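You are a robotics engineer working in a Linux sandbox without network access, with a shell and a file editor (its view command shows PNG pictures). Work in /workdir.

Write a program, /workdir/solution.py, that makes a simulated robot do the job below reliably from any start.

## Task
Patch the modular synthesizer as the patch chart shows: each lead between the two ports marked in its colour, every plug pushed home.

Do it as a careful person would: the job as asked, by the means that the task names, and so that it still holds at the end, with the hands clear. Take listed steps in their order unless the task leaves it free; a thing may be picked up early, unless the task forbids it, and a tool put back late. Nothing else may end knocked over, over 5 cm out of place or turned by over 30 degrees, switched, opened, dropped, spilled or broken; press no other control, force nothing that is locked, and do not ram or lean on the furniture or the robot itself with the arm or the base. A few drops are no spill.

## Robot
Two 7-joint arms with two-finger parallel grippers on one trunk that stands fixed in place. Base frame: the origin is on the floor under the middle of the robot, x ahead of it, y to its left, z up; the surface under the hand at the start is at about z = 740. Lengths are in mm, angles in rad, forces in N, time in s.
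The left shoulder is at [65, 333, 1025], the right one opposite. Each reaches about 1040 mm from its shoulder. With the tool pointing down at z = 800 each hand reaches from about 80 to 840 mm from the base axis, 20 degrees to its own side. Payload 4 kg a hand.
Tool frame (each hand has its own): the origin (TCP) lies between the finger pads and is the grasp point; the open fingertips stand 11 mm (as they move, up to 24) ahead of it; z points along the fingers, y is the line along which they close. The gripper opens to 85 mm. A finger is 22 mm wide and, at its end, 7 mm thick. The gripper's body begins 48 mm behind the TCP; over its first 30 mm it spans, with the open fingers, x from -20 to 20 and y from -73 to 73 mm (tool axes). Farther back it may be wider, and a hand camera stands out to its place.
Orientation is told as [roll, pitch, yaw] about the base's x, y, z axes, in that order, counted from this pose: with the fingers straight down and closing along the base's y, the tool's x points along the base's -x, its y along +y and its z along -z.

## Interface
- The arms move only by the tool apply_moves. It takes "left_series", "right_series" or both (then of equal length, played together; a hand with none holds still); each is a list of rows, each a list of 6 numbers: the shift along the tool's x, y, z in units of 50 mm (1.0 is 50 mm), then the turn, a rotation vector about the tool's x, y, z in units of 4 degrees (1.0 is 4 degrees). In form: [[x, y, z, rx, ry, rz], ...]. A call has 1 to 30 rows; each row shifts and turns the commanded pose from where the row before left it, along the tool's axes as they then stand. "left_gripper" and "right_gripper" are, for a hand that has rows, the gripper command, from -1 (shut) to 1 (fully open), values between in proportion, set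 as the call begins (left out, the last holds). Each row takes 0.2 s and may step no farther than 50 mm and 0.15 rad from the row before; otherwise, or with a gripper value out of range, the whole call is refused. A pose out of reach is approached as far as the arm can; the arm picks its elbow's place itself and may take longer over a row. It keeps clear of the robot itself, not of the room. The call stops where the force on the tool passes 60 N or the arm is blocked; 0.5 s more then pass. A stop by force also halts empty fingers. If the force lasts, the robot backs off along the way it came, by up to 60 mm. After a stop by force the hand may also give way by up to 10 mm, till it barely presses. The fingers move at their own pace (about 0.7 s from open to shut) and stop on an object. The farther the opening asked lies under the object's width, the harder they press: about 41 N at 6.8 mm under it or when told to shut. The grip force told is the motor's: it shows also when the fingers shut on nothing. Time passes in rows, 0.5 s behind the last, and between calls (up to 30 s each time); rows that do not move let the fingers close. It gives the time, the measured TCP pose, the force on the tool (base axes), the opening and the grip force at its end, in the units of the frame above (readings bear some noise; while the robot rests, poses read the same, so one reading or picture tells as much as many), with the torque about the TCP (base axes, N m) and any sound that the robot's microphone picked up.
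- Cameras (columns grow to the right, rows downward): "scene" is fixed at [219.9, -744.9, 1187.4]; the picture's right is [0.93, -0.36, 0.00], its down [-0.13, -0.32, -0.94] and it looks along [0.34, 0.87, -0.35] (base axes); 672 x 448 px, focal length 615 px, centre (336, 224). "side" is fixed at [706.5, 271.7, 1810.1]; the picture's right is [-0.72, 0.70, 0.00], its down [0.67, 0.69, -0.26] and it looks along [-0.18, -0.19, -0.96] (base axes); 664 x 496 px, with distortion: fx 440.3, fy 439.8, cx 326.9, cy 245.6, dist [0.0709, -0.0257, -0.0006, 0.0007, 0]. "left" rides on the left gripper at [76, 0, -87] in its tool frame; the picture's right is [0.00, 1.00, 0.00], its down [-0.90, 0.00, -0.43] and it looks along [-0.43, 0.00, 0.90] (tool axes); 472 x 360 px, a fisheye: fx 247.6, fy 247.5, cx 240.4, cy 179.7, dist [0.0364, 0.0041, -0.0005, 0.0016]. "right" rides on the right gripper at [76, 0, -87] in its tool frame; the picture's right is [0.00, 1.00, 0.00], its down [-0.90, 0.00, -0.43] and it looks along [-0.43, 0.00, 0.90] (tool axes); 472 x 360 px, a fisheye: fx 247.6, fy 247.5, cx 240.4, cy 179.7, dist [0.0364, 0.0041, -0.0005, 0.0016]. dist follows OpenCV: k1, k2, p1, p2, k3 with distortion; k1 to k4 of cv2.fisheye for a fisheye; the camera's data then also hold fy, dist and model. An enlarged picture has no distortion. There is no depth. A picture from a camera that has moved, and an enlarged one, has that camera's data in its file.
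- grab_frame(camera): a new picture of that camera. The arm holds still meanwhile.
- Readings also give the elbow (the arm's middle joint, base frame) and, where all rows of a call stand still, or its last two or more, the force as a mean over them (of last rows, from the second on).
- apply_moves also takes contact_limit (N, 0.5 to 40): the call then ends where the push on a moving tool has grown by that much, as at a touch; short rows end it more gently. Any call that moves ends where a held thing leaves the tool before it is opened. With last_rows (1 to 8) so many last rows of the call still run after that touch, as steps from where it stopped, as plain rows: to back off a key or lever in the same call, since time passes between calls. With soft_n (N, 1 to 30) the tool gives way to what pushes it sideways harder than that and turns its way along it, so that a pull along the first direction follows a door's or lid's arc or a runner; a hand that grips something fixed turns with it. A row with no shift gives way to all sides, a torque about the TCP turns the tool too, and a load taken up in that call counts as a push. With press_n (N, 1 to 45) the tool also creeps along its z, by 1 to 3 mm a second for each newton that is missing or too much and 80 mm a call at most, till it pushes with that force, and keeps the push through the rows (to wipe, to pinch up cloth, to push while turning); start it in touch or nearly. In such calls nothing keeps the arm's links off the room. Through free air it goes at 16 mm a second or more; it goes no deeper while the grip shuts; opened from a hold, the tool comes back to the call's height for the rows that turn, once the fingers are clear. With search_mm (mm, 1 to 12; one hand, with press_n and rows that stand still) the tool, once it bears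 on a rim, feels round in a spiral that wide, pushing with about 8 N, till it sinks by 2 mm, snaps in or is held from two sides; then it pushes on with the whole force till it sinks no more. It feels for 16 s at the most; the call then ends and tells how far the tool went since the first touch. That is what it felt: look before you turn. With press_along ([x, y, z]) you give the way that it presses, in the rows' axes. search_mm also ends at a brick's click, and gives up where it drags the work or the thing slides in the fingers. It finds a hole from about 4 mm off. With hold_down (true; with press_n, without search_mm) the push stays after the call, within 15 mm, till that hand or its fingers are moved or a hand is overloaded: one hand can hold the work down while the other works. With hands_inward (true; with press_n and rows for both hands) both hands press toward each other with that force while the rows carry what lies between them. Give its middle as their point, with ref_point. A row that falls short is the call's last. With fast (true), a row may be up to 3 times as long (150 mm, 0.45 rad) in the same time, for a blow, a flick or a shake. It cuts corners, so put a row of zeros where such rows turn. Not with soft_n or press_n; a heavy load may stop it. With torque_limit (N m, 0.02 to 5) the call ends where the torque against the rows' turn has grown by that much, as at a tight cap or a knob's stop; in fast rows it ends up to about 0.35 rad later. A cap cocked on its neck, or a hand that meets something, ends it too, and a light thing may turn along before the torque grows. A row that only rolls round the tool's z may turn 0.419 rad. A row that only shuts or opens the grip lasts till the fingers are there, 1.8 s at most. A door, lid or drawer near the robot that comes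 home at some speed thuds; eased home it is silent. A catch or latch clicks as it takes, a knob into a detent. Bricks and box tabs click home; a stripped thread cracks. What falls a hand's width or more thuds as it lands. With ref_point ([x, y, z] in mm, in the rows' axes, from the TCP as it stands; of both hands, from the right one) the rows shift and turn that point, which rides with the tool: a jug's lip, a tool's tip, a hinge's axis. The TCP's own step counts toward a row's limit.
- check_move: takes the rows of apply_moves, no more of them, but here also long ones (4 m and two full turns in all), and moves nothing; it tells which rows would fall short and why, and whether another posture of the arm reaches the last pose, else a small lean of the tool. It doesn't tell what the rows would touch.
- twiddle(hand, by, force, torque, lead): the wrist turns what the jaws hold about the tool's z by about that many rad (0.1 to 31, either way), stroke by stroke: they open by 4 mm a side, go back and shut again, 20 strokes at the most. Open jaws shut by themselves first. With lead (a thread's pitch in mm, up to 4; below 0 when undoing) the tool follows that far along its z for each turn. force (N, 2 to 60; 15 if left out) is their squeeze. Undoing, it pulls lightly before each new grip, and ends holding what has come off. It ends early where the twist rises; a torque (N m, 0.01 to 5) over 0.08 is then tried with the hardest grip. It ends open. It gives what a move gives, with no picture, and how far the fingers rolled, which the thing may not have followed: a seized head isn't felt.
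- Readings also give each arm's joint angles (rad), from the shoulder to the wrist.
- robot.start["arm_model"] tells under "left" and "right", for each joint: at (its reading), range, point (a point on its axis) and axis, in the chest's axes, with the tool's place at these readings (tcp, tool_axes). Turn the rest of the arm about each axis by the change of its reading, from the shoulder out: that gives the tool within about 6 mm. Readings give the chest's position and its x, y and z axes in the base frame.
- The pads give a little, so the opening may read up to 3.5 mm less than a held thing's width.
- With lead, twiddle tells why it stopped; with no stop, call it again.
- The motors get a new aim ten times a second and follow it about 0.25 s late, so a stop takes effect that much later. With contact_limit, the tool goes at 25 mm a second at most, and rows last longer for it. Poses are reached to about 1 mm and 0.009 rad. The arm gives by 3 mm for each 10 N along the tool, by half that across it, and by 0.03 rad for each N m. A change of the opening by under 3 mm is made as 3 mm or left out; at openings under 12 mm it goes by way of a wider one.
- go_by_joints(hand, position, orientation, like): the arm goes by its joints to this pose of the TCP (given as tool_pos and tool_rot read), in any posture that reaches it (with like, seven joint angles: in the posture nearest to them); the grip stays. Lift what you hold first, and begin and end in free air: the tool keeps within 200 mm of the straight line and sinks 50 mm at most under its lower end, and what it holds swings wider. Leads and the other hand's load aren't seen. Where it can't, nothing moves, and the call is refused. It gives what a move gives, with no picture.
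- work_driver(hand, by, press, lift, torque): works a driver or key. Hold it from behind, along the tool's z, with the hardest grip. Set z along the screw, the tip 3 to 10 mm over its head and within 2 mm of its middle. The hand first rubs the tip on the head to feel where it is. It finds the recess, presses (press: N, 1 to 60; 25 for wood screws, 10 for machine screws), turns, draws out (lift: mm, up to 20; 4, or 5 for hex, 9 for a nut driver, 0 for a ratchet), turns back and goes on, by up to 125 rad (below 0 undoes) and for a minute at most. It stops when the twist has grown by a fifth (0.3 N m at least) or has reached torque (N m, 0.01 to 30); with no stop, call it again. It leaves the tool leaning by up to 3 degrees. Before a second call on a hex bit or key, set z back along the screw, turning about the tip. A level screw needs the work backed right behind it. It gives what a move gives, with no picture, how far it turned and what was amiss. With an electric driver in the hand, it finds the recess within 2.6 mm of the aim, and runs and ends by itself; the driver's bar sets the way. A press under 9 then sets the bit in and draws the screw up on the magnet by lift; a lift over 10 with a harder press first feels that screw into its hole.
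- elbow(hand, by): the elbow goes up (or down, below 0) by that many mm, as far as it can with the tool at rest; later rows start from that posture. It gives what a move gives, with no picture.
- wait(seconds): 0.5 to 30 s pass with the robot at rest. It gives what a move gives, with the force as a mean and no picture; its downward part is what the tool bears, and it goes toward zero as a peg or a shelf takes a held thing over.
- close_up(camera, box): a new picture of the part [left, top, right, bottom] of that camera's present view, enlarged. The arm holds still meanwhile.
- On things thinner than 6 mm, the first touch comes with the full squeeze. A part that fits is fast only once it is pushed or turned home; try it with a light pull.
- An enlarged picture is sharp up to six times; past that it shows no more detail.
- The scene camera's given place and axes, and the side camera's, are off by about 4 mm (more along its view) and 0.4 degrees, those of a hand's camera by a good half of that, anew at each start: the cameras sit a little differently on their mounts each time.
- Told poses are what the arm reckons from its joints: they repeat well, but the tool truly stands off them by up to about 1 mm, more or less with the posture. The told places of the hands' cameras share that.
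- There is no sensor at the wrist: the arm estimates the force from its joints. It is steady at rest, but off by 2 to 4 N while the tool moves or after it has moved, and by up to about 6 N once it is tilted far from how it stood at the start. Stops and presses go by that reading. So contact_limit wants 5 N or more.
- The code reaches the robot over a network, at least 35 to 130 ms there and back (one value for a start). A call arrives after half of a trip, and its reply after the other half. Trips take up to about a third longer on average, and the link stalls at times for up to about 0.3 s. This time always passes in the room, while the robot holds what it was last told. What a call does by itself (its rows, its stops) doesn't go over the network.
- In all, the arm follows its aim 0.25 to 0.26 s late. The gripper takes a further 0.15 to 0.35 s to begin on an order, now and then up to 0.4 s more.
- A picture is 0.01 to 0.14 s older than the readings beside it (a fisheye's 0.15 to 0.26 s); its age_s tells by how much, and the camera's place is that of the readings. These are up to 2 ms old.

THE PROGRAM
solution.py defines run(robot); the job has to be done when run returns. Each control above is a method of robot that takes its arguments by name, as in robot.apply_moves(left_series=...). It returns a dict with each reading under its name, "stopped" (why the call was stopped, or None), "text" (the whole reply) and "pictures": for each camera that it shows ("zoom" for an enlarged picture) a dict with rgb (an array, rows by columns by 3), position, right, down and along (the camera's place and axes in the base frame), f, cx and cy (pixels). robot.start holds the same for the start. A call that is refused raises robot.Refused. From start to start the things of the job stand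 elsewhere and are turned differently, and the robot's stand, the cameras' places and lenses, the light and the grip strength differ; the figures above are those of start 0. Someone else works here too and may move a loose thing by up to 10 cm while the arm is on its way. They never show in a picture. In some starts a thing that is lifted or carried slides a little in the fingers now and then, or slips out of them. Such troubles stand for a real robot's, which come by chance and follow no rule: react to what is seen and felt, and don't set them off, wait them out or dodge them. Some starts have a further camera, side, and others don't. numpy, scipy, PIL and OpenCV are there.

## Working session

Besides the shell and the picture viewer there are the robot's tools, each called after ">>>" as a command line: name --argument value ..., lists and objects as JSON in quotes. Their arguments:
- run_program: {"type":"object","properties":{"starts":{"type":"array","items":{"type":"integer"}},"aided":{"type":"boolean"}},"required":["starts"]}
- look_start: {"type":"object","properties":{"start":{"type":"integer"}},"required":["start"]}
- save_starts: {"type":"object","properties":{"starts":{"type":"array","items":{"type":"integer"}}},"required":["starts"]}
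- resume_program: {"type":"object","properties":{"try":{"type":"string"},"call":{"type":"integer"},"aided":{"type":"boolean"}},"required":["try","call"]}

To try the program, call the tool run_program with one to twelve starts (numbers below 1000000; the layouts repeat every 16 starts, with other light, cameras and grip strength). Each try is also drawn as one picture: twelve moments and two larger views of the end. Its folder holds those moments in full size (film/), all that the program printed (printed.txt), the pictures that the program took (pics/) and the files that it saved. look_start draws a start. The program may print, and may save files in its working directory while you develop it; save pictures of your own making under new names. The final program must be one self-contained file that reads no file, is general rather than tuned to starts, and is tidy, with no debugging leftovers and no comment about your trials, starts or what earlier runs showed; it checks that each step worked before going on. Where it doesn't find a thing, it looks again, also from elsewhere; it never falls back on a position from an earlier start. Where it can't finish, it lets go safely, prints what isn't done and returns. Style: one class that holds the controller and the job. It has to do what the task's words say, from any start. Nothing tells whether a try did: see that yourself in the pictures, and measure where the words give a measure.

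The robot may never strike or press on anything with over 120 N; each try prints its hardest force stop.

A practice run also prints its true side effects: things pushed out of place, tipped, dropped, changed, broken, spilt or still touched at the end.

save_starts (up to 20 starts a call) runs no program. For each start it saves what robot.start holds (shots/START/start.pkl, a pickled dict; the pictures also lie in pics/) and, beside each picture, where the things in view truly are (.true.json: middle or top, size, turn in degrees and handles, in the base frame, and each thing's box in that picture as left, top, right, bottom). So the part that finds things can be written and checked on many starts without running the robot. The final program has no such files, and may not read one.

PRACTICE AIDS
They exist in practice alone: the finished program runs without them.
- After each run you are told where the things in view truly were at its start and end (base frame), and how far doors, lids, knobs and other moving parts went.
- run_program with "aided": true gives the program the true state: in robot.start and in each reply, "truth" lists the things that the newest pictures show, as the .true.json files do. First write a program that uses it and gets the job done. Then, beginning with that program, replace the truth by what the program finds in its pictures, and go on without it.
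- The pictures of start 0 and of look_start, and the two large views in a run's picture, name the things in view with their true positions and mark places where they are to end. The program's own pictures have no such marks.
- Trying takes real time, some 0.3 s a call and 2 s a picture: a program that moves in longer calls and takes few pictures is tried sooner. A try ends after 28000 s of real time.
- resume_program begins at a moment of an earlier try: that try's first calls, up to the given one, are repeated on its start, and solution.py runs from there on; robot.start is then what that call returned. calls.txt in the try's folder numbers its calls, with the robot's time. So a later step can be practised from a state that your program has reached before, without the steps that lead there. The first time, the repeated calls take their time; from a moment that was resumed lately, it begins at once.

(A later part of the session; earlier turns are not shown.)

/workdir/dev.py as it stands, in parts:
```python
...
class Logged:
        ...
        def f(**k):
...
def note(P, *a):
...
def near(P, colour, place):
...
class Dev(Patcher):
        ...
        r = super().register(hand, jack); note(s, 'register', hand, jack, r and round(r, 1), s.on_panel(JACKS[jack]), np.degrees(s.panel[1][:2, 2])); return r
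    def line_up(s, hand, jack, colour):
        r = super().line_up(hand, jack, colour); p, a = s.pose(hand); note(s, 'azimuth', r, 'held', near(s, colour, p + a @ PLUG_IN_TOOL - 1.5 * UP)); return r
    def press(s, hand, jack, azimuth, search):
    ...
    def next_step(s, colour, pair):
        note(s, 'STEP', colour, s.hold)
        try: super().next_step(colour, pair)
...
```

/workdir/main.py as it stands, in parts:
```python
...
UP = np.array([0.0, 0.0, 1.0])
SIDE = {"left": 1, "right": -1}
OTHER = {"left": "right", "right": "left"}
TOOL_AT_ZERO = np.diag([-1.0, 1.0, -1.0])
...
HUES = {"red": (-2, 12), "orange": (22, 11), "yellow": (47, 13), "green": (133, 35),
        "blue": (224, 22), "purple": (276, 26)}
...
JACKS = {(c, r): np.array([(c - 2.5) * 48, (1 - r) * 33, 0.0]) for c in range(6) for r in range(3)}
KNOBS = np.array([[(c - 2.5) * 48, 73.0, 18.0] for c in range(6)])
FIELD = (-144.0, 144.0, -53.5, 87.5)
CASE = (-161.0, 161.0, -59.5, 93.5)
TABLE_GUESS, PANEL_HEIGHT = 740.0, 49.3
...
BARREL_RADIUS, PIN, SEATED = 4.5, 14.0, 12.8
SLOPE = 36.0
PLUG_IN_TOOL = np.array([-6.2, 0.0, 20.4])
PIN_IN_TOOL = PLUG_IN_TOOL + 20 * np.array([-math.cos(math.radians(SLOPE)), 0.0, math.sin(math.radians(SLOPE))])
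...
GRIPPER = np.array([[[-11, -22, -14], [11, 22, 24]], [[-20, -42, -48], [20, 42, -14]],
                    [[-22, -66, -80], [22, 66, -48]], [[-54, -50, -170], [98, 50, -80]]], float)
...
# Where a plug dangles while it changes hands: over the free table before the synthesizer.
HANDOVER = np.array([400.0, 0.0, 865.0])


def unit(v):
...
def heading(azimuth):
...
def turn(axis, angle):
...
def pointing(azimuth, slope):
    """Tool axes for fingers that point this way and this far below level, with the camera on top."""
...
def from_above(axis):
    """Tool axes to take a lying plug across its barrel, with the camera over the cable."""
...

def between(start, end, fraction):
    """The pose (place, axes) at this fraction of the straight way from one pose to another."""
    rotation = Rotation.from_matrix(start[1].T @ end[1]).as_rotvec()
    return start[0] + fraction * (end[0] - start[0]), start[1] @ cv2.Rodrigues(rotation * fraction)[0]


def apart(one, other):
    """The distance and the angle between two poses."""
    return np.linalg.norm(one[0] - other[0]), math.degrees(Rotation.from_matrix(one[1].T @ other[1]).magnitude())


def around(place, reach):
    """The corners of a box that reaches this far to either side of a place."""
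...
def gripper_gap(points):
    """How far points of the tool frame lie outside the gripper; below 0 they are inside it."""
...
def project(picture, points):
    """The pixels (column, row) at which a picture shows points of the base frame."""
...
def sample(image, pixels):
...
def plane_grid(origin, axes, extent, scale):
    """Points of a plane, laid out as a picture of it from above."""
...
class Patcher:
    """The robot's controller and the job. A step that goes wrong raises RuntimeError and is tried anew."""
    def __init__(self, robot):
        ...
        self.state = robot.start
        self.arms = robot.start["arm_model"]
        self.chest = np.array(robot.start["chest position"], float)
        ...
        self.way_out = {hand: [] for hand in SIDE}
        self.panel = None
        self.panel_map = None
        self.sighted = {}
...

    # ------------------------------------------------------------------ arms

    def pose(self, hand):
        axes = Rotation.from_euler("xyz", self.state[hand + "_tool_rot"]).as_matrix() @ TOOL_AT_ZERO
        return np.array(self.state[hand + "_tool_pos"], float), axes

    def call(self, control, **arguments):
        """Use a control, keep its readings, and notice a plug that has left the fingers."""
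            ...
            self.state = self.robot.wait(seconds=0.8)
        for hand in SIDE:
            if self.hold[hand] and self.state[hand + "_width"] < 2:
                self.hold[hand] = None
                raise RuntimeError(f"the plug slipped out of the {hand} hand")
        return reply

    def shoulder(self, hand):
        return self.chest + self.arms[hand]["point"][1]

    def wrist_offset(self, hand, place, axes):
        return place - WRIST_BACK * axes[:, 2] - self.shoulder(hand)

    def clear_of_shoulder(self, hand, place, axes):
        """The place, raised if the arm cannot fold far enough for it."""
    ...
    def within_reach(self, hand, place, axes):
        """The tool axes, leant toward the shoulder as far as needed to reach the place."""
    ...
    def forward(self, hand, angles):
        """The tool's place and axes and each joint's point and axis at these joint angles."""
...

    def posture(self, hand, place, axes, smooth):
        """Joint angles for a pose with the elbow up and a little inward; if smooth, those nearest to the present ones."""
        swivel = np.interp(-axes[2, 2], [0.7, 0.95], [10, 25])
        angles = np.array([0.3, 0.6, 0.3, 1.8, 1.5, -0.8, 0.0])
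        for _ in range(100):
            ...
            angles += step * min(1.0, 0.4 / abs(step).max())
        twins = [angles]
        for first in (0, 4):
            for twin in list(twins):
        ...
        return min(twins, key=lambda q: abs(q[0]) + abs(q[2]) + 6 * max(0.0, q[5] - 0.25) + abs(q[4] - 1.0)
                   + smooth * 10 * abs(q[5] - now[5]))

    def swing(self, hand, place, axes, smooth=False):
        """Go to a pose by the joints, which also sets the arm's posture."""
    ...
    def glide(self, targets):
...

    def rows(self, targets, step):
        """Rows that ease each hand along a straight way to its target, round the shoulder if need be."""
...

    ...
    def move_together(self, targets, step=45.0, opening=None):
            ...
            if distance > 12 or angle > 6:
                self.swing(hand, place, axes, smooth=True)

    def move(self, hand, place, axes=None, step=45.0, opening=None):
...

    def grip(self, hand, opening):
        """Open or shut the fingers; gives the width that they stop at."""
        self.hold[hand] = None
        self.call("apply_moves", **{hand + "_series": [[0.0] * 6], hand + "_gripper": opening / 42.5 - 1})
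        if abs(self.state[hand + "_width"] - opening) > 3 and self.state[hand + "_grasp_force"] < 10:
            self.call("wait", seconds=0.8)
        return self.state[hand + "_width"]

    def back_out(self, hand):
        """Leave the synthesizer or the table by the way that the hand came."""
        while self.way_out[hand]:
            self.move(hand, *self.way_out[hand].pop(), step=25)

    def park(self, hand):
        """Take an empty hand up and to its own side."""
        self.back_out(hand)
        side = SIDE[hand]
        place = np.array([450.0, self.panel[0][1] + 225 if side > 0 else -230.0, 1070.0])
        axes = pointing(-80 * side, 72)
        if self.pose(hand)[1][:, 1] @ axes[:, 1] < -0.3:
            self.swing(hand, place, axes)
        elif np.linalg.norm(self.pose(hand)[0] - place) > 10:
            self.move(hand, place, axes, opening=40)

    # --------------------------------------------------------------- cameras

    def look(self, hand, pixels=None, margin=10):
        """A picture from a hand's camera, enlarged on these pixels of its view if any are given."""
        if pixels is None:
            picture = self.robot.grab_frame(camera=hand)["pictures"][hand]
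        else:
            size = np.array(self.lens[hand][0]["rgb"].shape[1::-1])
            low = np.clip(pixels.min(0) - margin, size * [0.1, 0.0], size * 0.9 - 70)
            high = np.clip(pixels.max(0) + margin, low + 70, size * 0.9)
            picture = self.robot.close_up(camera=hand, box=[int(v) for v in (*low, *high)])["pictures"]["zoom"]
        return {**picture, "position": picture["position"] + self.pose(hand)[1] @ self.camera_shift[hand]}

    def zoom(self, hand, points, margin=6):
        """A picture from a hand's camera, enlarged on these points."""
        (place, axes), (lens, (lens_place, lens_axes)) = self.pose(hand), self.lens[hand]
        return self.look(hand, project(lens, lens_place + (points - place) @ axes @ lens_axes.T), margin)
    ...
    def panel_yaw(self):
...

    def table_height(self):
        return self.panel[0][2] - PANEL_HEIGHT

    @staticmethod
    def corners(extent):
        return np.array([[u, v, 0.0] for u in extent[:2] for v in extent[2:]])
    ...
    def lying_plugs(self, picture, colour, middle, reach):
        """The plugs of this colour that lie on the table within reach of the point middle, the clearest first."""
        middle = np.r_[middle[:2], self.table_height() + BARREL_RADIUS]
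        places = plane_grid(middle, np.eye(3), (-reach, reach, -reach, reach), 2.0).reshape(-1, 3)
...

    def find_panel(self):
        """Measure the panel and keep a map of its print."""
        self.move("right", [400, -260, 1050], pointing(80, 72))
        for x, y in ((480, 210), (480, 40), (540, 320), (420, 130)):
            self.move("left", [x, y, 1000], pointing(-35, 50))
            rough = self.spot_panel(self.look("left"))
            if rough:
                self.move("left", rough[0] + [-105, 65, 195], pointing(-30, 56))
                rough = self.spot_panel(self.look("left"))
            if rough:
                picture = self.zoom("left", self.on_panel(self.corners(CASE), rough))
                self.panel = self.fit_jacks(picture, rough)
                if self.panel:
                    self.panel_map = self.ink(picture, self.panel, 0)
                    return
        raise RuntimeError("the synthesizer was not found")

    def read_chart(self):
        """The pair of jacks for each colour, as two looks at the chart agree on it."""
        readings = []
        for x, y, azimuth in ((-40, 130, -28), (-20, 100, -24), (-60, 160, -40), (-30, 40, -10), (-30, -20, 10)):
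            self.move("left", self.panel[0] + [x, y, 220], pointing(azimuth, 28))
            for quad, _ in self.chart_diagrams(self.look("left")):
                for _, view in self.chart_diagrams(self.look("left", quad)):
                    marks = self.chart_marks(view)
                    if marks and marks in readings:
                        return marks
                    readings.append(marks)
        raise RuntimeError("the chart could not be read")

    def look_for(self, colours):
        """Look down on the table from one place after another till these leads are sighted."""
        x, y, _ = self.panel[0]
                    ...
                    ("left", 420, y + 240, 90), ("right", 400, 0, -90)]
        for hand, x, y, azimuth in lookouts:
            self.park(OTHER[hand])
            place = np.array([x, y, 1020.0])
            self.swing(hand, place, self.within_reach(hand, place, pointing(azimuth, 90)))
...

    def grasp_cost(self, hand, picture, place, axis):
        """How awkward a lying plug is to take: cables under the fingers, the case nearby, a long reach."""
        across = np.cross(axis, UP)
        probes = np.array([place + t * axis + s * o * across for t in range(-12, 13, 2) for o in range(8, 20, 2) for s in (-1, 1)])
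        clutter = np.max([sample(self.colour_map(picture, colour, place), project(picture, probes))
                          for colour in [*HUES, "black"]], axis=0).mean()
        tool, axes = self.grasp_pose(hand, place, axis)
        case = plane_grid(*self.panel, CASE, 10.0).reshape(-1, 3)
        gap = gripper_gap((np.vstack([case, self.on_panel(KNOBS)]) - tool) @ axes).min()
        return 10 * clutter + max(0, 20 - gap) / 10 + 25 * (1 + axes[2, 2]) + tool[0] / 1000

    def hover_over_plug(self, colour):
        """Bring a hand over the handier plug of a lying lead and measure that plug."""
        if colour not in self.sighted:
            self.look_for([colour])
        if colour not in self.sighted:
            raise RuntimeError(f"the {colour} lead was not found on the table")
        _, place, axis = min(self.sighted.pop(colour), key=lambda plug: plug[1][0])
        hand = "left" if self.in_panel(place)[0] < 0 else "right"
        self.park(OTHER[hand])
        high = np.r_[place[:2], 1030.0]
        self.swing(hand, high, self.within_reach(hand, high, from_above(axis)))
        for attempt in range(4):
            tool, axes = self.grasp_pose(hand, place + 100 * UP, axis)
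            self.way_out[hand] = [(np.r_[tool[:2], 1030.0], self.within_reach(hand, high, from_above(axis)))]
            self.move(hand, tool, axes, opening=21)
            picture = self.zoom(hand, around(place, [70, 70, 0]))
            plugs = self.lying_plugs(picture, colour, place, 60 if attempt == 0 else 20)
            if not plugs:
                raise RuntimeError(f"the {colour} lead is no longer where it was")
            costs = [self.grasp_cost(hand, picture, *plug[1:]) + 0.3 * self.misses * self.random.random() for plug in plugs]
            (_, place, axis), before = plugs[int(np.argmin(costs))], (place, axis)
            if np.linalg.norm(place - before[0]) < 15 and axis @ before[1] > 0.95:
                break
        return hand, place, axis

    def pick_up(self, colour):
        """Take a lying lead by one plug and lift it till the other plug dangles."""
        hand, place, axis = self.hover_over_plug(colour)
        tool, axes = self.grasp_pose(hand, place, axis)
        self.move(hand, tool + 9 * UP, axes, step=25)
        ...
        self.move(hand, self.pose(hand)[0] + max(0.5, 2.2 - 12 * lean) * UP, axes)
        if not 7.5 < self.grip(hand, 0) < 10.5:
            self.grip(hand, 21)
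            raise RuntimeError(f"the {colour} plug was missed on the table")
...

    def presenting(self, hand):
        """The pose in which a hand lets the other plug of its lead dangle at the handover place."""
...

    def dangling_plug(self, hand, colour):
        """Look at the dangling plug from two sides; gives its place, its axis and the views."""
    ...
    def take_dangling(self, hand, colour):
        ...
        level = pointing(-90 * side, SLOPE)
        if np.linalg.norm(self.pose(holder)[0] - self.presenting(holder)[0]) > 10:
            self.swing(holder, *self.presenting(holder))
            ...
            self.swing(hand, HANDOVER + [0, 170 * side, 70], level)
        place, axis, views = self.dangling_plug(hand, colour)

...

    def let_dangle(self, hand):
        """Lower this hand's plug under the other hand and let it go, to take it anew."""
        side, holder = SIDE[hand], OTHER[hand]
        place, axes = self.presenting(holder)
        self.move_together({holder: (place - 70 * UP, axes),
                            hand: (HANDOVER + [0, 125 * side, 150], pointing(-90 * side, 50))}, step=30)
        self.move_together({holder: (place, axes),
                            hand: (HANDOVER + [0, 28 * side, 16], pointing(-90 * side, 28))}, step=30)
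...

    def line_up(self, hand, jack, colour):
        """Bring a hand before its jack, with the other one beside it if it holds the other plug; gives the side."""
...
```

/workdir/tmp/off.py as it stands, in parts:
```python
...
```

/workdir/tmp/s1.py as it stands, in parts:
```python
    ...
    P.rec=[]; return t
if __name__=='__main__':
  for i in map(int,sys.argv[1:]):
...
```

```bash
cd /workdir && python3 - <<'E'
s=open('main.py').read()
s=s.replace("swivel = np.interp(-axes[2, 2], [0.7, 0.95], [10, 25])","swivel = SWIVEL")
s=s.replace("+ smooth * 10 * abs(q[5] - now[5]))","+ smooth * 10 * abs(q - now).max())")
s=s.replace("HANDOVER = np.array([400.0, 0.0, 865.0])","HANDOVER = np.array([400.0, 0.0, 865.0])\nSWIVEL = 20")
open('main.py','w').write(s)
E
cd tmp && cat > s3.py <<'E'
from s1 import *
import main
plans={}
for sw in (10,15,20,25):
  main.SWIVEL=sw
  for i in (11,0,12,9):
    P=Sim(Fake()); P.rec=[]; P.panel=lay[i][0]; taken=[]; st={}
    if i not in plans: plans[i]=P.plan_order(ch)
    for c in plans[i]:
        for h in SIDE: P.swing(h,*P.gathered(h))
        P.rec=[]
        for h,j in zip(SIDE,ch[c]):
            az=P.best_approach(P.approaches(h,j,h=='left'),j,taken)[1]; taken.append(j)
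            tg={h:P.at_jack(j,az,70,75)}
            if h=='left':
                b=P.panel_yaw()+az; tg['right']=tg[h][0]+165*heading(b-72),pointing(b+35,SLOPE)
            P.glide(tg); st.setdefault(h+'in',[]).append([r for r in P.rec if r[0]==h]); P.rec=[]
            side=SIDE[h]
            P.glide({h:(np.array([450.0, P.panel[0][1] + 215 if side > 0 else -230.0, 1070.0]),pointing(-80 * side, 85))});  st.setdefault(h+'out',[]).append(P.rec); P.rec=[]
    t=f'sw{sw} L{i} cy{P.panel[0][1]:.0f}'
    for k,v in st.items():
        A=[r for R in v for r in R]
        t+=f' |{k} dev{max(r[1] for r in A):.0f} ey{max(r[3] for r in A):.0f} dq{np.mean([sum(r[4] for r in R) for R in v]):.1f}'
        t+=' q6 '+' '.join(f'{R[-1][5][5]:.1f}' for R in v) if 'in' in k else ''
    print(t)
E
python3 s3.py
```

```text
sw10 L11 cy99 |leftin dev40 ey285 dq2.6 q6 -0.3 -0.5 -0.7 -0.6 -0.7 -0.6 -0.7 |leftout dev72 ey353 dq3.2 |rightin dev39 ey82 dq1.0 q6 -0.5 -0.5 -0.5 -0.6 -0.7 -0.6 -1.3 |rightout dev68 ey82 dq2.3
sw10 L0 cy97 |leftin dev36 ey322 dq1.6 q6 -0.7 -0.5 -0.4 -0.5 -0.3 -0.4 -0.7 |leftout dev79 ey369 dq2.8 |rightin dev41 ey155 dq1.0 q6 -0.7 -0.6 -0.6 -0.6 -0.6 -0.6 -1.1 |rightout dev96 ey155 dq2.8
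sw10 L12 cy133 |leftin dev27 ey318 dq1.4 q6 -0.8 -0.5 -0.6 -0.7 -0.6 -0.6 -0.6 |leftout dev68 ey396 dq3.0 |rightin dev43 ey153 dq1.1 q6 -0.6 -0.5 -0.5 -0.5 -0.6 -0.5 -1.2 |rightout dev158 ey153 dq2.7
sw10 L9 cy186 |leftin dev12 ey356 dq1.2 q6 -0.7 -0.8 -0.7 -0.6 -0.7 -0.7 -0.6 |leftout dev62 ey446 dq3.0 |rightin dev60 ey192 dq1.2 q6 -0.5 -0.5 0.4 -0.4 -0.4 -0.4 -1.3 |rightout dev113 ey192 dq2.5
sw15 L11 cy99 |leftin dev42 ey280 dq2.5 q6 -0.3 -0.4 -0.6 -0.6 -0.6 -0.6 -0.6 |leftout dev70 ey353 dq3.1 |rightin dev44 ey82 dq1.1 q6 -0.4 -0.4 -0.4 -0.6 -0.8 -0.5 -1.4 |rightout dev66 ey82 dq2.3
sw15 L0 cy97 |leftin dev38 ey322 dq1.5 q6 -0.7 -0.6 -0.3 -0.5 -0.3 -0.4 -0.6 |leftout dev67 ey369 dq2.7 |rightin dev47 ey155 dq1.1 q6 -0.6 -0.6 -0.5 -0.5 -0.6 -0.5 -1.2 |rightout dev92 ey155 dq2.7
sw15 L12 cy133 |leftin dev30 ey318 dq1.4 q6 -0.9 -0.6 -0.6 -0.7 -0.5 -0.6 -0.5 |leftout dev71 ey396 dq3.0 |rightin dev49 ey153 dq1.2 q6 -0.5 -0.4 -0.4 -0.5 -0.6 -0.4 -1.3 |rightout dev94 ey153 dq2.3
sw15 L9 cy186 |leftin dev13 ey356 dq1.1 q6 -0.8 -0.8 -0.6 -0.6 -0.7 -0.7 -0.5 |leftout dev54 ey446 dq2.9 |rightin dev61 ey192 dq1.3 q6 0.5 -0.4 0.3 -0.3 -0.4 -0.3 -1.3 |rightout dev80 ey192 dq2.2
sw20 L11 cy99 |leftin dev41 ey280 dq2.4 q6 -0.3 -0.3 -0.5 -0.5 -0.5 -0.5 -0.5 |leftout dev69 ey353 dq3.0 |rightin dev50 ey82 dq1.0 q6 -0.3 -0.3 -0.4 -0.6 -0.8 -0.5 -1.5 |rightout dev65 ey82 dq2.3
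sw20 L0 cy97 |leftin dev38 ey322 dq1.3 q6 -0.8 -0.7 -0.3 -0.5 -0.3 -0.4 -0.5 |leftout dev74 ey369 dq2.6 |rightin dev55 ey155 dq1.2 q6 -0.6 -0.5 -0.4 -0.5 -0.6 -0.5 -1.3 |rightout dev95 ey155 dq2.9
sw20 L12 cy133 |leftin dev33 ey318 dq1.3 q6 -0.9 -0.6 -0.6 -0.7 -0.5 -0.6 -0.5 |leftout dev62 ey396 dq2.8 |rightin dev83 ey153 dq1.2 q6 0.4 -0.4 0.3 -0.4 -0.6 -0.4 -1.3 |rightout dev82 ey153 dq2.2
sw20 L9 cy186 |leftin dev15 ey356 dq1.1 q6 -0.8 -0.9 -0.6 -0.6 -0.7 -0.7 -0.4 |leftout dev48 ey446 dq2.7 |rightin dev44 ey192 dq1.1 q6 0.5 0.4 0.3 -0.3 -0.5 -0.3 -1.4 |rightout dev74 ey192 dq2.1
sw25 L11 cy99 |leftin dev40 ey280 dq2.3 q6 -0.4 -0.3 -0.5 -0.5 -0.5 -0.5 -0.4 |leftout dev66 ey353 dq3.2 |rightin dev76 ey82 dq1.0 q6 0.2 -0.3 -0.3 -0.6 -0.9 -0.4 -1.5 |rightout dev52 ey82 dq2.3
sw25 L0 cy97 |leftin dev38 ey322 dq1.2 q6 -0.8 -0.7 -0.4 -0.5 -0.3 -0.5 -0.5 |leftout dev66 ey369 dq2.4 |rightin dev85 ey155 dq1.3 q6 0.5 -0.4 0.4 -0.4 -0.7 -0.4 -1.4 |rightout dev103 ey155 dq3.2
sw25 L12 cy133 |leftin dev36 ey318 dq1.2 q6 -0.9 -0.7 -0.6 -0.7 -0.5 -0.7 -0.4 |leftout dev55 ey396 dq2.6 |rightin dev74 ey153 dq1.2 q6 0.4 0.3 0.2 -0.3 -0.7 -0.3 -1.4 |rightout dev77 ey153 dq2.1
sw25 L9 cy186 |leftin dev17 ey356 dq1.0 q6 -0.9 -0.9 -0.7 -0.6 -0.7 -0.8 -0.4 |leftout dev43 ey446 dq2.5 |rightin dev35 ey192 dq0.9 q6 0.4 0.3 0.2 -0.2 -0.5 -0.2 -1.4 |rightout dev74 ey192 dq2.1
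```

```bash
cd /workdir && cp main.py tmp/main_022.py && python3 - <<'E'
s=open('main.py').read()
def sub(a,b,new):
    global s
    i=s.index(a); j=s.index(b,i) if b else len(s)
    s=s[:i]+new+s[j:]
s=s.replace("\nSWIVEL = 20","")

sub("        self.panel = None\n","    # ---------------------------------------------------------------","""        self.panel = self.panel_map = self.table = None
        self.sighted = {}
        self.missed = []
        self.laid_down = 0
        self.seated = {}
        self.failures = 0
        self.random = np.random.default_rng(0)

""")
sub("        for hand in SIDE:\n            if self.hold[hand] and","    def shoulder","""        for hand in SIDE:
            if self.hold[hand] and self.state[hand + "_width"] < 1.5:
                self.hold[hand] = None
                raise RuntimeError(f"the plug slipped out of the {hand} hand")
            if self.hold[hand] == "upright" and not self.on_barrel(hand):
                self.hold[hand] = "askew"
                raise RuntimeError(f"the plug slid in the {hand} hand")
        return reply

    def on_barrel(self, hand):
        return 7.5 < self.state[hand + "_width"] < 10.5

""")
sub("    def posture(self","        angles = np.array([0.3",'''    def posture(self, hand, place, axes, same_wrist):
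        """Joint angles for a pose, with the elbow up and a little inward, and the wrist bent upward or as it is now."""
        swivel = np.interp(-axes[2, 2], [0.7, 0.95], [10, 25])
''')
sub("        twins = [angles]\n","    def rows(self",'''        wrist = np.sign(self.state[hand + "_joint angles"][5]) if same_wrist else -1
        for middle, sign in ((1, 1), (5, wrist)):
            if angles[middle] * sign < 0:
                angles[middle - 1:middle + 2] += math.pi, -2 * angles[middle], math.pi
        return (angles + math.pi) % (2 * math.pi) - math.pi

    def swing(self, hand, place, axes, same_wrist=False):
        """Go to a pose by the joints, which also sets the arm's posture."""
        place = self.clear_of_shoulder(hand, np.asarray(place, float), axes)
        reply = self.call("go_by_joints", hand=hand, position=place.tolist(),
                          orientation=Rotation.from_matrix(axes @ TOOL_AT_ZERO).as_euler("xyz").tolist(),
                          like=self.posture(hand, place, axes, same_wrist).tolist())
        if reply["stopped"]:
            raise RuntimeError(f"the {hand} arm was stopped: {reply['stopped']}")

    def glide(self, targets):
        """Take one hand, or both by turns, along a straight way in short swings, so that no elbow strays."""
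        starts = {hand: self.pose(hand) for hand in targets}
        piece = [75 if len(targets) == 2 else 200, 45]
        count = max(np.max(np.divide(apart(starts[hand], targets[hand]), piece)) for hand in targets)
        done = 0.0
        while count > 0.02 and done < 0.999:
            for shorter in (1, 0.7, 0.5, 0.35):
                fraction = min(1.0, done + shorter / math.ceil(count))
                poses = {hand: between(starts[hand], targets[hand], fraction) for hand in targets}
                if all(self.straying(hand, *pose) < 30 for hand, pose in poses.items()):
                    break
            for hand in sorted(poses, key=lambda each: -apart(poses[each], self.pose(OTHER[each]))[0]):
                self.swing(hand, *poses[hand], same_wrist=True)
            done = fraction

    def straying(self, hand, place, axes):
        """How far the tool would leave the straight line half way through a swing to this pose."""
        place = self.clear_of_shoulder(hand, place, axes)
        halfway = (self.posture(hand, place, axes, True) + self.state[hand + "_joint angles"]) / 2
        return np.linalg.norm(self.forward(hand, halfway)[0] - (place + self.pose(hand)[0]) / 2)

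''')
s=s.replace("self.swing(hand, place, axes, smooth=True)","self.swing(hand, place, axes, same_wrist=True)")
sub("    def grip(self","    # --------------------------------------------------------------- cameras",'''    def grip(self, hand, opening):
        """Open or shut the fingers, and wait till they are there or press on something."""
        self.hold[hand] = None
        self.call("apply_moves", **{hand + "_series": [[0.0] * 6], hand + "_gripper": opening / 42.5 - 1})
        if abs(self.state[hand + "_width"] - opening) > 3 and self.state[hand + "_grasp_force"] < 10:
            self.call("wait", seconds=0.8)

    def take(self, hand, hold, what):
        """Shut the fingers on a plug's barrel, or else open them again."""
        opening = self.state[hand + "_width"]
        self.grip(hand, 0)
        if not self.on_barrel(hand):
            self.grip(hand, max(opening, 20))
            raise RuntimeError(f"{what} was missed")
        self.hold[hand] = hold

    def touch_down(self, hand):
        """Lower a hand till it touches, and ease it off again."""
        axes = self.pose(hand)[1]
        for _ in range(4):
            before = self.pose(hand)[0][2]
            self.call("apply_moves", **{hand + "_series": [[*(axes.T @ UP * -1.5 / 50), 0, 0, 0]] * 12}, contact_limit=6)
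            if self.pose(hand)[0][2] > before - 1:
                break
        self.move(hand, self.pose(hand)[0] + max(0.5, 2.2 - 12 * math.hypot(*axes[:2, 2])) * UP, axes)

    def back_out(self, hand):
        """Leave the synthesizer or the table by the way that the hand came."""
        while self.way_out[hand]:
            self.move(hand, *self.way_out[hand].pop(), step=25)

    def park(self, hand):
        """Take an empty hand up and to its own side."""
        self.back_out(hand)
        side = SIDE[hand]
        parked = np.array([450.0, self.panel[0][1] + 215 if side > 0 else -230.0, 1070.0]), pointing(-80 * side, 80)
        if self.pose(hand)[1][2, 2] > -0.85:
            self.glide({hand: parked})
        elif max(apart(self.pose(hand), parked)) > 10:
            self.swing(hand, *parked)

''')
sub("    def table_height","    @staticmethod\n    def corners","")
s=s.replace("self.table_height()","self.table")
sub("    def find_panel","    def look_for",'''    def find_panel(self):
        """Measure the panel and keep a map of its print."""
        self.swing("right", [400, -260, 1050], pointing(80, 80))
        for x, y in ((480, 210), (480, 40), (540, 270), (420, 130)):
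            self.glide({"left": ([x, y, 1000], pointing(-35, 50))})
            rough = self.spot_panel(self.look("left"))
            if rough:
                self.glide({"left": (rough[0] + [-105, 65, 195], pointing(-30, 56))})
                rough = self.spot_panel(self.look("left"))
            if rough:
                picture = self.zoom("left", self.on_panel(self.corners(CASE), rough))
                self.panel = self.fit_jacks(picture, rough)
                if self.panel:
                    self.panel_map = self.ink(picture, self.panel, 0)
                    self.table = self.panel[0][2] - PANEL_HEIGHT
                    return
        raise RuntimeError("the synthesizer was not found")

    def read_chart(self):
        """The pair of jacks for each colour, as two looks at the chart agree on it."""
        readings = []
        for x, y, azimuth in ((-40, 130, -28), (-20, 100, -24), (-60, 120, -35), (-30, 40, -15), (-30, -20, -5)):
            self.glide({"left": (self.panel[0] + [x, y, 220], pointing(azimuth, 28))})
            for quad, _ in self.chart_diagrams(self.look("left")):
                for _, view in self.chart_diagrams(self.look("left", quad)):
                    marks = self.chart_marks(view)
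                    if marks and marks in readings:
                        return marks
                    readings.append(marks)
        raise RuntimeError("the chart could not be read")

''')
s=s.replace('''        for hand, x, y, azimuth in lookouts:
            self.park(OTHER[hand])
''','''        for hand in SIDE:
            self.park(hand)
        for hand, x, y, azimuth in lookouts:
            self.park(OTHER[hand])
''')

sub("    def grasp_cost","    def presenting",'''    def grasp_cost(self, hand, picture, place, axis):
        """How awkward a lying plug is to take: cables under the fingers, the case nearby, a long reach, a miss there."""
        across = np.cross(axis, UP)
        probes = np.array([place + t * axis + s * o * across
                           for t in range(-12, 13, 2) for o in range(8, 20, 2) for s in (-1, 1)])
        clutter = np.max([sample(self.colour_map(picture, colour, place), project(picture, probes))
                          for colour in [*HUES, "black"]], axis=0).mean()
        tool, axes = self.grasp_pose(hand, place, axis)
        tops = np.array([*KNOBS, *(JACKS[jack] + 35 * UP for jack in self.seated)])
        solid = np.vstack([plane_grid(*self.panel, CASE, 5.0).reshape(-1, 3), self.on_panel(tops)])
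        gap = gripper_gap((solid - tool) @ axes).min()
        misses = sum(np.linalg.norm(place - missed) < 15 for missed in self.missed)
        return 10 * clutter + max(0, 14 - gap) ** 2 / 30 + 25 * (1 + axes[2, 2]) + tool[0] / 1000 + 8 * misses

    def hover_over_plug(self, colour):
        """Bring a hand over the handier plug of a lying lead and measure that plug."""
        if colour not in self.sighted:
            self.look_for([colour])
        if colour not in self.sighted:
            raise RuntimeError(f"the {colour} lead was not found on the table")
        _, place, axis = min(self.sighted.pop(colour), key=lambda plug: plug[1][0])
        hand = "left" if self.in_panel(place)[0] < 0 else "right"
        self.park(OTHER[hand])
        if self.pose(hand)[1][2, 2] > -0.85:
            self.park(hand)
        high = np.r_[place[:2], 1030.0]
        self.swing(hand, high, self.within_reach(hand, high, from_above(axis)))
        for attempt in range(4):
            tool, axes = self.grasp_pose(hand, place + 100 * UP, axis)
            high = np.r_[tool[:2], 1030.0]
            self.way_out[hand] = [(high, self.within_reach(hand, high, from_above(axis)))]
            if apart(self.pose(hand), (tool, axes))[1] > 40:
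                self.swing(hand, *self.way_out[hand][0])
            self.move(hand, tool, axes, opening=21)
            picture = self.zoom(hand, around(place, [70, 70, 0]))
            plugs = self.lying_plugs(picture, colour, place, 60 if attempt == 0 else 20)
            if not plugs:
                raise RuntimeError(f"the {colour} lead is no longer where it was")
            before = place, axis
            _, place, axis = min(plugs, key=lambda plug: self.grasp_cost(hand, picture, *plug[1:]))
            if np.linalg.norm(place - before[0]) < 15 and axis @ before[1] > 0.95:
                break
        return hand, place, axis

    def pick_up(self, colour):
        """Take a lying lead by one plug, lift it till the other plug dangles, and bring it before the synthesizer."""
        hand, place, axis = self.hover_over_plug(colour)
        tool, axes = self.grasp_pose(hand, place, axis)
        self.missed.append(place)
        self.way_out[hand].append((tool + 50 * UP, axes))
        self.move(hand, tool + 9 * UP, axes, step=25)
        self.touch_down(hand)
        self.take(hand, "across", f"the {colour} plug on the table")
        self.missed.clear()
        self.way_out[hand].pop(0)
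        self.move(hand, *self.way_out[hand].pop(), step=12)
        high = np.r_[tool[:2], self.presenting(hand)[0][2]]
        self.move(hand, high, self.within_reach(hand, high, from_above(axis)), step=30)
        self.swing(hand, [HANDOVER[0] + 20, np.clip(high[1], -150, self.panel[0][1] + 215), high[2]], from_above(axis))
        return hand

    def lay_down(self, hand, colour):
        """Lay the lead that dangles from a hand out on the free table, and let go of it."""
        side, x = SIDE[hand], HANDOVER[0] - 55 - 40 * (self.laid_down % 2)
        down = pointing(-90 * side, 90)
        self.park(OTHER[hand])
        self.present(hand)
        self.glide({hand: ([x, -60 * side, self.table + 350], down)})
        self.glide({hand: ([x, 140 * side, self.table + 50], down)})
        self.way_out[hand] = [([x, 140 * side, 1030.0], down)]
        self.touch_down(hand)
        self.grip(hand, 21)
        self.laid_down += 1
        self.sighted[colour] = [(1.0, np.array([x, 140 * side, self.table + BARREL_RADIUS]), heading(90 * side))]
        self.back_out(hand)

''')
sub("    def dangling_plug","    def dangling_plug",'''    def present(self, hand):
        """Bring the lead that dangles from a hand to the handover place, clear of the seated plugs."""
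        (place, axes), (now, now_axes) = self.presenting(hand), self.pose(hand)
        if self.hold[hand] == "across":
            if max(apart((now, now_axes), (place, axes))) > 10:
                self.swing(hand, place, axes)
        else:
            self.glide({hand: (np.r_[now[:2], place[2]], now_axes)})
            self.glide({hand: (place, axes)})

''')
sub("        if np.linalg.norm(self.pose(holder)[0] - self.presenting","        place, axis, views =",'''        if np.linalg.norm(self.pose(hand)[0] - HANDOVER) > 200 or not self.faces_inward(hand):
            self.park(hand)
            self.present(holder)
            self.swing(hand, HANDOVER + [0, 170 * side, 70], level)
        self.present(holder)
''')
sub("        if not 7.5 < self.grip(hand, 0) < 10.5:\n            self.grip(hand, 40)","    def let_dangle",'''        self.take(hand, "upright", f"the dangling {colour} plug")
        self.way_out[hand].clear()

    def faces_inward(self, hand):
        """Whether a hand stands as for a handover, and not as for the panel."""
        return self.pose(hand)[1][:, 1] @ pointing(-90 * SIDE[hand], 0)[:, 1] > 0.9 and self.pose(hand)[0][0] < 460

    @staticmethod
    def gathered():
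        """The poses of both hands between the handover place and the panel."""
        return {hand: (HANDOVER + [50, 75 * side, 90], pointing(-55 * side, SLOPE)) for hand, side in SIDE.items()}

''')
s=s.replace('''        place, axes = self.presenting(holder)
        self.move_together({holder: (place - 70''','''        place, axes = self.presenting(holder)
        if not self.faces_inward(holder):
            self.glide(self.gathered())
        self.move_together({holder: (place - 70''')

sub("    def line_up",None,'''    def line_up(self, hand, jack):
        """Bring a hand before a jack, with the other one beside it if it holds the other plug; gives the side."""
        side, other = SIDE[hand], OTHER[hand]
        leading = bool(self.hold[other])
        if not leading:
            self.park(other)
        elif self.faces_inward(hand) and self.faces_inward(other):
            self.move_together(self.gathered(), step=30)
        for higher in (0, 0, 35, 70, 0):
            azimuth = self.best_approach(self.approaches(hand, jack, leading), jack, set(self.seated) - {jack})[1]
            targets = {hand: self.at_jack(jack, azimuth, 70, 75 + higher)}
            if leading:
                bearing = self.panel_yaw() + azimuth
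                targets[other] = (targets[hand][0] + 165 * heading(bearing - 72 * side),
                                  pointing(bearing + 35 * side, SLOPE))
            self.glide(targets)
            shift = self.register(hand, jack)
            if shift is not None and shift < 12:
                self.way_out[hand] = [self.at_jack(jack, azimuth, 70, 75), self.at_jack(jack, azimuth, 25, 30)]
                return azimuth
        raise RuntimeError("the panel could not be made out")

    def press(self, hand, jack, azimuth, force):
        """Feel the plug into the jack and push it; gives how far it stays short of home, 0 if it snapped in."""
        home, axes = self.at_jack(jack, azimuth)
        reply = self.call("apply_moves", **{hand + "_series": [[0.0] * 6] * 5}, press_n=force,
                          search_mm=8 if self.failures else 5, press_along=(axes.T @ -UP).tolist())
        return 0.0 if "snap" in reply["text"] else max(0.1, self.pose(hand)[0][2] - home[2])

    def set_square(self, hand, pin, axes):
        """Put the held plug's pin at a place, leant a little against the way that the wrist gives under a push."""
        axes = turn(np.cross(UP, axes[:, 2]), 1.5) @ axes
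        self.move(hand, pin - axes @ PIN_IN_TOOL, axes, step=15)

    def seat(self, hand, jack, azimuth):
        """Push the held plug home; if it binds, set it square again, and then also take a new grip on it."""
        place, axes = self.at_jack(jack, azimuth, 0, PIN + 8)
        self.set_square(hand, place + axes @ PIN_IN_TOOL, axes)
        for force, regrip in ((30, False), (38, True), (40, None)):
            short = self.press(hand, jack, azimuth, force)
            if not 0 < short < PIN - 3 or regrip is None:
                return short < 1.5
            if regrip:
                self.grip(hand, 16)
            place, now = self.pose(hand)
            self.set_square(hand, place + now @ PIN_IN_TOOL, axes)
            if regrip:
                self.take(hand, "upright", "the plug in the jack")

    def standing(self, picture, jack, colour):
        """How well a plug of this colour fits a picture if it stands in this jack, and how far it is short of home."""
        rises = np.arange(-3.0, PIN, 0.5)
        places = self.on_panel(JACKS[jack] + (SEATED + rises[:, None]) * UP)
        view = picture, self.colour_map(picture, colour, places[0])
        scores = self.plug_scores([view], places, np.tile(-UP, (len(rises), 1)))
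        return scores.max(), rises[scores.argmax()]

    def plug_in(self, hand, jack, colour):
        """Push the plug that a hand holds upright home in a jack, let go, and see that it stands there."""
        azimuth = self.line_up(hand, jack)
        self.way_out[hand].append(self.at_jack(jack, azimuth, 0, PIN + 10))
        if not self.seat(hand, jack, azimuth):
            if self.failures:
                self.hold[hand] = "askew"
            raise RuntimeError(f"the {colour} plug did not go home")
        self.way_out[hand].pop()
        self.seated[jack] = colour
        self.grip(hand, 20)
        self.back_out(hand)
        self.standing(self.zoom(hand, around(self.on_panel(JACKS[jack] + 20 * UP), [30, 30, 25])), jack, colour)

    def unplug(self, jack, rise=0.0):
        """Take a plug out of its jack with a free hand."""
        taken = set(self.seated) - {jack}
        hand = min((each for each in SIDE if not self.hold[each]),
                   key=lambda each: self.best_approach(self.approaches(each, jack, False), jack, taken)[0])
        azimuth = self.line_up(hand, jack)
        self.move(hand, *self.way_out[hand][-1], step=25, opening=26)
        self.move(hand, *self.at_jack(jack, azimuth, 0, rise), step=10)
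        colour = self.seated.pop(jack)
        self.take(hand, "upright", f"the {colour} plug in the jack")
        self.move(hand, *self.at_jack(jack, azimuth, 0, PIN + 10), step=5)
        self.back_out(hand)

    def inspect(self):
        """Look over the patched panel from several sides."""
        for hand in SIDE:
            self.park(hand)
        for hand, x, y, azimuth, slope in (("right", -190, -90, 30, 42), ("right", -170, -170, 50, 42),
                                           ("left", -190, 90, -30, 42), ("left", -130, 130, -50, 55)):
            self.park(OTHER[hand])
            self.glide({hand: (self.panel[0] + [x, y, 150], pointing(azimuth, slope))})
            picture = self.zoom(hand, self.on_panel(np.vstack([self.corners(FIELD), self.corners(FIELD) + 30 * UP])))
            self.panel = self.match_panel(picture, self.panel, 14) or self.panel
            for jack, colour in self.seated.items():
                self.standing(picture, jack, colour)

    # ------------------------------------------------------------------- job

    def next_step(self, colour, pair):
        """Do what the state of this lead calls for."""
        for hand in SIDE:
            self.back_out(hand)
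        holding = [hand for hand in SIDE if self.hold[hand]]
        unready = [hand for hand in holding if self.hold[hand] != "upright"]
        jacks = [jack for jack in pair if jack not in self.seated]
        if len(holding) == len(jacks) and not unready:
            self.plug_in(holding[0], jacks[0], colour)
        elif len(jacks) == 1:
            self.unplug(*set(pair) - set(jacks))
        elif len(holding) == 2:
            self.let_dangle(unready[0])
        elif holding and self.failures < 3:
            self.take_dangling(OTHER[holding[0]], colour)
        elif holding:
            self.lay_down(holding[0], colour)
        else:
            self.pick_up(colour)

    def let_go(self, colour, pair):
        """Set down whatever the hands hold of a lead that could not be patched."""
        for hand in SIDE:
            self.back_out(hand)
        if all(self.hold.values()):
            self.let_dangle("left")
        for hand in [hand for hand in SIDE if self.hold[hand]]:
            seated = [jack for jack in pair if jack in self.seated]
            if seated:
                front = self.on_panel([JACKS[seated[0]][0] - 40 * SIDE[hand], CASE[2] - 50, 0])
                self.glide({hand: (front + 70 * UP, self.pose(hand)[1])})
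                self.way_out[hand] = [self.pose(hand)]
                self.move(hand, front, step=15)
                self.grip(hand, 30)
            else:
                self.lay_down(hand, colour)

    def patch(self, colour, pair):
        """Put one lead between its two jacks, trying again after each step that goes wrong."""
        troubles = self.failures = 0
        while not all(jack in self.seated for jack in pair) and troubles < 12:
            try:
                if troubles < 9:
                    self.next_step(colour, pair)
                    self.failures = 0
                else:
                    return self.let_go(colour, pair)
            except RuntimeError as trouble:
                print(f"{colour} lead: {trouble}")
                troubles += 1
                self.failures += 1

    def bring_forward(self, colour):
        """If a lead lies behind the synthesizer, where the patched ones will hang over it, lay it before it."""
        for _ in range(3):
            try:
                for hand in [hand for hand in SIDE if self.hold[hand]]:
                    self.lay_down(hand, colour)
                if colour not in self.sighted:
                    self.look_for([colour])
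                places = [self.in_panel(place) for _, place, _ in self.sighted.get(colour, [])]
                if any(abs(u) < CASE[1] + 15 and v > 0 for u, v, _ in places):
                    self.lay_down(self.pick_up(colour), colour)
                return
            except RuntimeError as trouble:
                print(f"{colour} lead: {trouble}")

    def work(self):
        self.unfold()
        self.find_panel()
        chart = self.read_chart()
        self.look_for(list(chart))
        order = self.plan_order(chart)
        for colour in order:
            self.bring_forward(colour)
        for colour in order:
            self.patch(colour, chart[colour])
        self.inspect()
        for hand in SIDE:
            self.park(hand)


def run(robot):
    Patcher(robot).work()
''')
s=s.replace('''def between(start, end, fraction):
    """The pose (place, axes) at this fraction of the straight way from one pose to another."""
    rotation = Rotation.from_matrix(start[1].T @ end[1]).as_rotvec()
    return start[0] + fraction * (end[0] - start[0]),''','''def between(start, end, fraction):
    """The pose (place, axes) at this fraction of the straight way from one pose to another."""
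    rotation = Rotation.from_matrix(start[1].T @ end[1]).as_rotvec()
    return start[0] + fraction * np.subtract(end[0], start[0]),''')
s=s.replace("return np.linalg.norm(one[0] - other[0]), math","return np.linalg.norm(np.subtract(one[0], other[0])), math")
open('main.py','w').write(s)

d=open('dev.py').read()
d=d.replace('''    def line_up(s, hand, jack, colour):
        r = super().line_up(hand, jack, colour); p, a = s.pose(hand); note(s, 'azimuth', r, 'held', near(s, colour, p + a @ PLUG_IN_TOOL - 1.5 * UP)); return r''','''    def line_up(s, hand, jack):
        r = super().line_up(hand, jack); p, a = s.pose(hand); note(s, 'azimuth', r, 'held', near(s, s.colour, p + a @ PLUG_IN_TOOL - 1.5 * UP)); return r
    def standing(s, picture, jack, colour):
        r = super().standing(picture, jack, colour); note(s, 'standing', jack, colour, round(r[0], 2), r[1]); return r''')
d=d.replace("note(s, 'STEP', colour, s.hold)","note(s, 'STEP', colour, s.hold); s.colour = colour")
open('dev.py','w').write(d)
E
python3 -m py_compile main.py && python3 -m pyflakes main.py 2>/dev/null; grep -n "misses\|gathered" main.py
```

```text
781:        misses = sum(np.linalg.norm(place - missed) < 15 for missed in self.missed)
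782:        return 10 * clutter + max(0, 14 - gap) ** 2 / 30 + 25 * (1 + axes[2, 2]) + tool[0] / 1000 + 8 * misses
912:    def gathered():
921:            self.glide(self.gathered())
953:            self.move_together(self.gathered(), step=30)
```

```bash
cd /workdir/tmp && cat > dry.py <<'E'
from off import *
import random, main
lay=pickle.load(open('lay.pkl','rb'))
ch={'red':[(0,0),(1,0)],'yellow':[(0,1),(2,0)],'blue':[(1,1),(3,0)],'green':[(2,1),(4,1)],'orange':[(3,2),(4,0)],'purple':[(3,1),(5,1)],'black':[(4,2),(5,0)]}
BODY=np.array([[x,y,z] for lo,hi in GRIPPER for x in np.linspace(lo[0],hi[0],3) for y in np.linspace(lo[1],hi[1],3) for z in np.linspace(lo[2],hi[2],3)])
class Rob:
    Refused=KeyError
    def __init__(s,p): s.start=Fake().start; s.st=dict(s.start); s.n=0; s.t=0; s.p=p; s.warn={}
    def put(s,h,q):
        t,a,pts,_=s.P.forward(h,q); s.st={**s.st,h+'_joint angles':list(q),h+'_tool_pos':t,h+'_tool_rot':Rotation.from_matrix(a@TOOL_AT_ZERO).as_euler('xyz')}; s.pts=pts
    def pose(s,h): return np.array(s.st[h+'_tool_pos'],float),Rotation.from_euler('xyz',s.st[h+'_tool_rot']).as_matrix()@TOOL_AT_ZERO
    def w(s,kind,val):
        import inspect
        fn=[f.function for f in inspect.stack() if f.filename.endswith('main.py')]
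        k=(kind,'<'.join(f for f in fn if f not in('call','work','patch','next_step','move_together')))
        if val>s.warn.get(k,(-1e9,))[0]: s.warn[k]=(round(float(val)),s.n)
    def check(s,h,pose,pts=None):
        P=s.P
        if P.panel is None: return
        o=s.pose(OTHER[h]); d=np.linalg.norm(pose[0]-o[0]); body=pose[0]+BODY@pose[1].T
        if all(P.hold.values()) and d>250: s.w('tether',d)
        if P.hold[h] and any(c==P.colour for c in P.seated.values()):
            j=[j for j,c in P.seated.items() if c==P.colour][0]; dd=np.linalg.norm(pose[0]-P.on_panel(JACKS[j]))
            if dd>260: s.w('tether1',dd)
        if d<500:
            g=gripper_gap((body-o[0])@o[1]).min()
            if g<25: s.w('hands',-g)
        if pts is not None and max(pts[3][1],pts[5][1])-P.panel[0][1]>300: s.w('wall',max(pts[3][1],pts[5][1])-P.panel[0][1])
        if pts is not None and P.seated:
            b=P.in_panel(body); m=(abs(b[:,0])<135)&(b[:,1]>-45)&(b[:,1]<130)
            if m.any() and b[m,2].min()<60: s.w('plugs',60-b[m,2].min())
        if pts is not None and body[:,2].min()<760: s.w('table',760-body[:,2].min())
    def fin(s,text=''):
        s.n+=1
        for h in SIDE:
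            if s.P.hold[h] and random.random()<s.p: s.st={**s.st,h+'_width':random.choice([0,0,4.])}
        return {**s.st,'stopped':None,'text':text}
    def go_by_joints(s,hand,position,orientation,like):
        q0=np.array(s.st[hand+'_joint angles']); q1=np.array(like); a=s.pose(hand); t1,a1,_,_=s.P.forward(hand,q1)
        if np.linalg.norm(t1-position)>5: s.w('unreach',np.linalg.norm(t1-position))
        r=np.array(s.start['arm_model'][hand]['range']); m=np.minimum(q1-r[:,0],r[:,1]-q1)
        if m.min()<0.03: s.w(f'limit j{m.argmin()+1}',-100*m.min())
        for t in np.linspace(0,1,9):
            tool,ax,pts,_=s.P.forward(hand,q0+t*(q1-q0)); s.check(hand,(tool,ax),pts)
            dv=np.linalg.norm(tool-between(a,(t1,a1),t)[0])
            if dv>130: s.w('dev',dv)
        s.t+=1+abs(q1-q0).max()/0.37; s.put(hand,q1); return s.fin()
    def apply_moves(s,contact_limit=None,press_n=None,**k):
        for h in SIDE:
            if h+'_series' not in k: continue
            p,a=s.pose(h); way=[]
            for r in k[h+'_series']:
                p=p+a@np.array(r[:3])*50; a=a@cv2.Rodrigues(np.radians(np.array(r[3:])*4.))[0]; way.append((p,a))
            if contact_limit: p[2]=max(p[2],764)
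            if press_n: p[2]-=22
            q0=np.array(s.st[h+'_joint angles']); s.put(h,s.P.posture(h,p,a,True)); q1=np.array(s.st[h+'_joint angles'])
            if h=='left' and (abs(q1-q0).max()>1.0 or abs(q1[5])<0.25): s.w('leftrows',abs(q1-q0).max()*10)
            if h+'_gripper' in k: w=(k[h+'_gripper']+1)*42.5; s.st[h+'_width']=w if w>1 else (8.8 if random.random()>s.p*15 else 0)
            s.t+=0.5+0.2*len(way)
        for h in SIDE:
            if h+'_series' in k: s.check(h,s.pose(h))
        if press_n and random.random()<s.p*20:
            h=[h for h in SIDE if h+'_series' in k][0]; s.st[h+'_tool_pos']=s.st[h+'_tool_pos']+[0,0,random.choice([6,14])]; return s.fin()
        return s.fin('snap')
    def wait(s,seconds): s.t+=seconds; return s.fin()
class Dry(Patcher):
    colour=None
    def look(s,hand,pixels=None,margin=10): return {'hand':hand}
    def calibrate(s,h): return True
    def spot_panel(s,p): return s.lay[0]
    def fit_jacks(s,p,r): return r
    def match_panel(s,p,r,reach): return r
    def ink(s,*a): return None
    def chart_diagrams(s,p): return [(None,None)]
    def chart_marks(s,v): return ch
    def colour_map(s,*a): return None
    def lying_plugs(s,pic,c,middle,reach):
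        pl=s.lay[1][c]+s.extra
        return [p for p in pl if abs(p[1][:2]-middle[:2]).max()<reach][:2]
    def lay_down(s,hand,colour): super().lay_down(hand,colour); s.lay[1][colour]=list(s.sighted[colour])
    def grasp_cost(s,h,p,place,axis): return place[0]
    def best_plugs(s,*a): return [(0.9,HANDOVER+np.random.randn(3)*8,unit(-UP+np.random.randn(3)*0.05))] if random.random()>s.robot.p*20 else []
    def refine_plug(s,v,p,a,f): return 0.9,p,a
    def standing(s,p,j,c): return (0.9,0.0) if random.random()>s.robot.p*8 else random.choice([(0.9,4.0),(0.1,0)])
    def next_step(s,c,p): s.colour=c; super().next_step(c,p)
    def plan_order(s,c): return ['red','yellow','blue','purple','orange','green','black']
def go(a):
    i,p,seed=a
    random.seed(seed); np.random.seed(seed); R=Rob(p); P=Dry(R); R.P=P; P.lay=(lay[i][0],dict(lay[i][1])); P.extra=[]
    import io,contextlib; f=io.StringIO()
    with contextlib.redirect_stdout(f): P.work()
    return f'L{i} calls {R.n} t {R.t:.0f} seated {len(P.seated)} troubles {f.getvalue().count(chr(10))} hold {P.hold}',R.warn
if __name__=='__main__':
    from multiprocessing import Pool
    p=float(sys.argv[1]); W={}
    jobs=[(int(i),p,k) for k,i in enumerate(sys.argv[2:])]
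    for (i,_,_),(t,w) in zip(jobs,Pool(4).map(go,jobs)):
        print(t)
        for k,v in w.items(): W.setdefault(k,[]).append((v[0],i))
    for k,v in sorted(W.items()): print(k,sorted(v)[::-1][:3])
E
nproc; time python3 dry.py 0 11 6 9 0
```

```text
2
L11 calls 446 t 1123 seated 14 troubles 0 hold {'left': None, 'right': None}
L6 calls 445 t 1074 seated 14 troubles 0 hold {'left': None, 'right': None}
L9 calls 433 t 1044 seated 14 troubles 0 hold {'left': None, 'right': None}
L0 calls 416 t 1081 seated 14 troubles 0 hold {'left': None, 'right': None}
('dev', 'swing<glide<park<hover_over_plug<pick_up') [(145, 0), (142, 9)]
('dev', 'swing<unfold') [(365, 11), (365, 9), (365, 6)]
('hands', 'swing<glide<lay_down<bring_forward') [(-10, 11), (-10, 6)]
('leftrows', 'move<pick_up') [(10, 11), (10, 6)]
('leftrows', 'move<set_square<seat<plug_in') [(10, 0)]
('limit j3', 'swing<glide<inspect') [(0, 0), (-1, 11)]
('tether1', 'swing<glide<line_up<plug_in') [(267, 0)]
('wall', 'swing<take_dangling') [(323, 0), (321, 11), (317, 6)]
real	0m7.688s
user	0m13.117s
sys	0m0.346s
```

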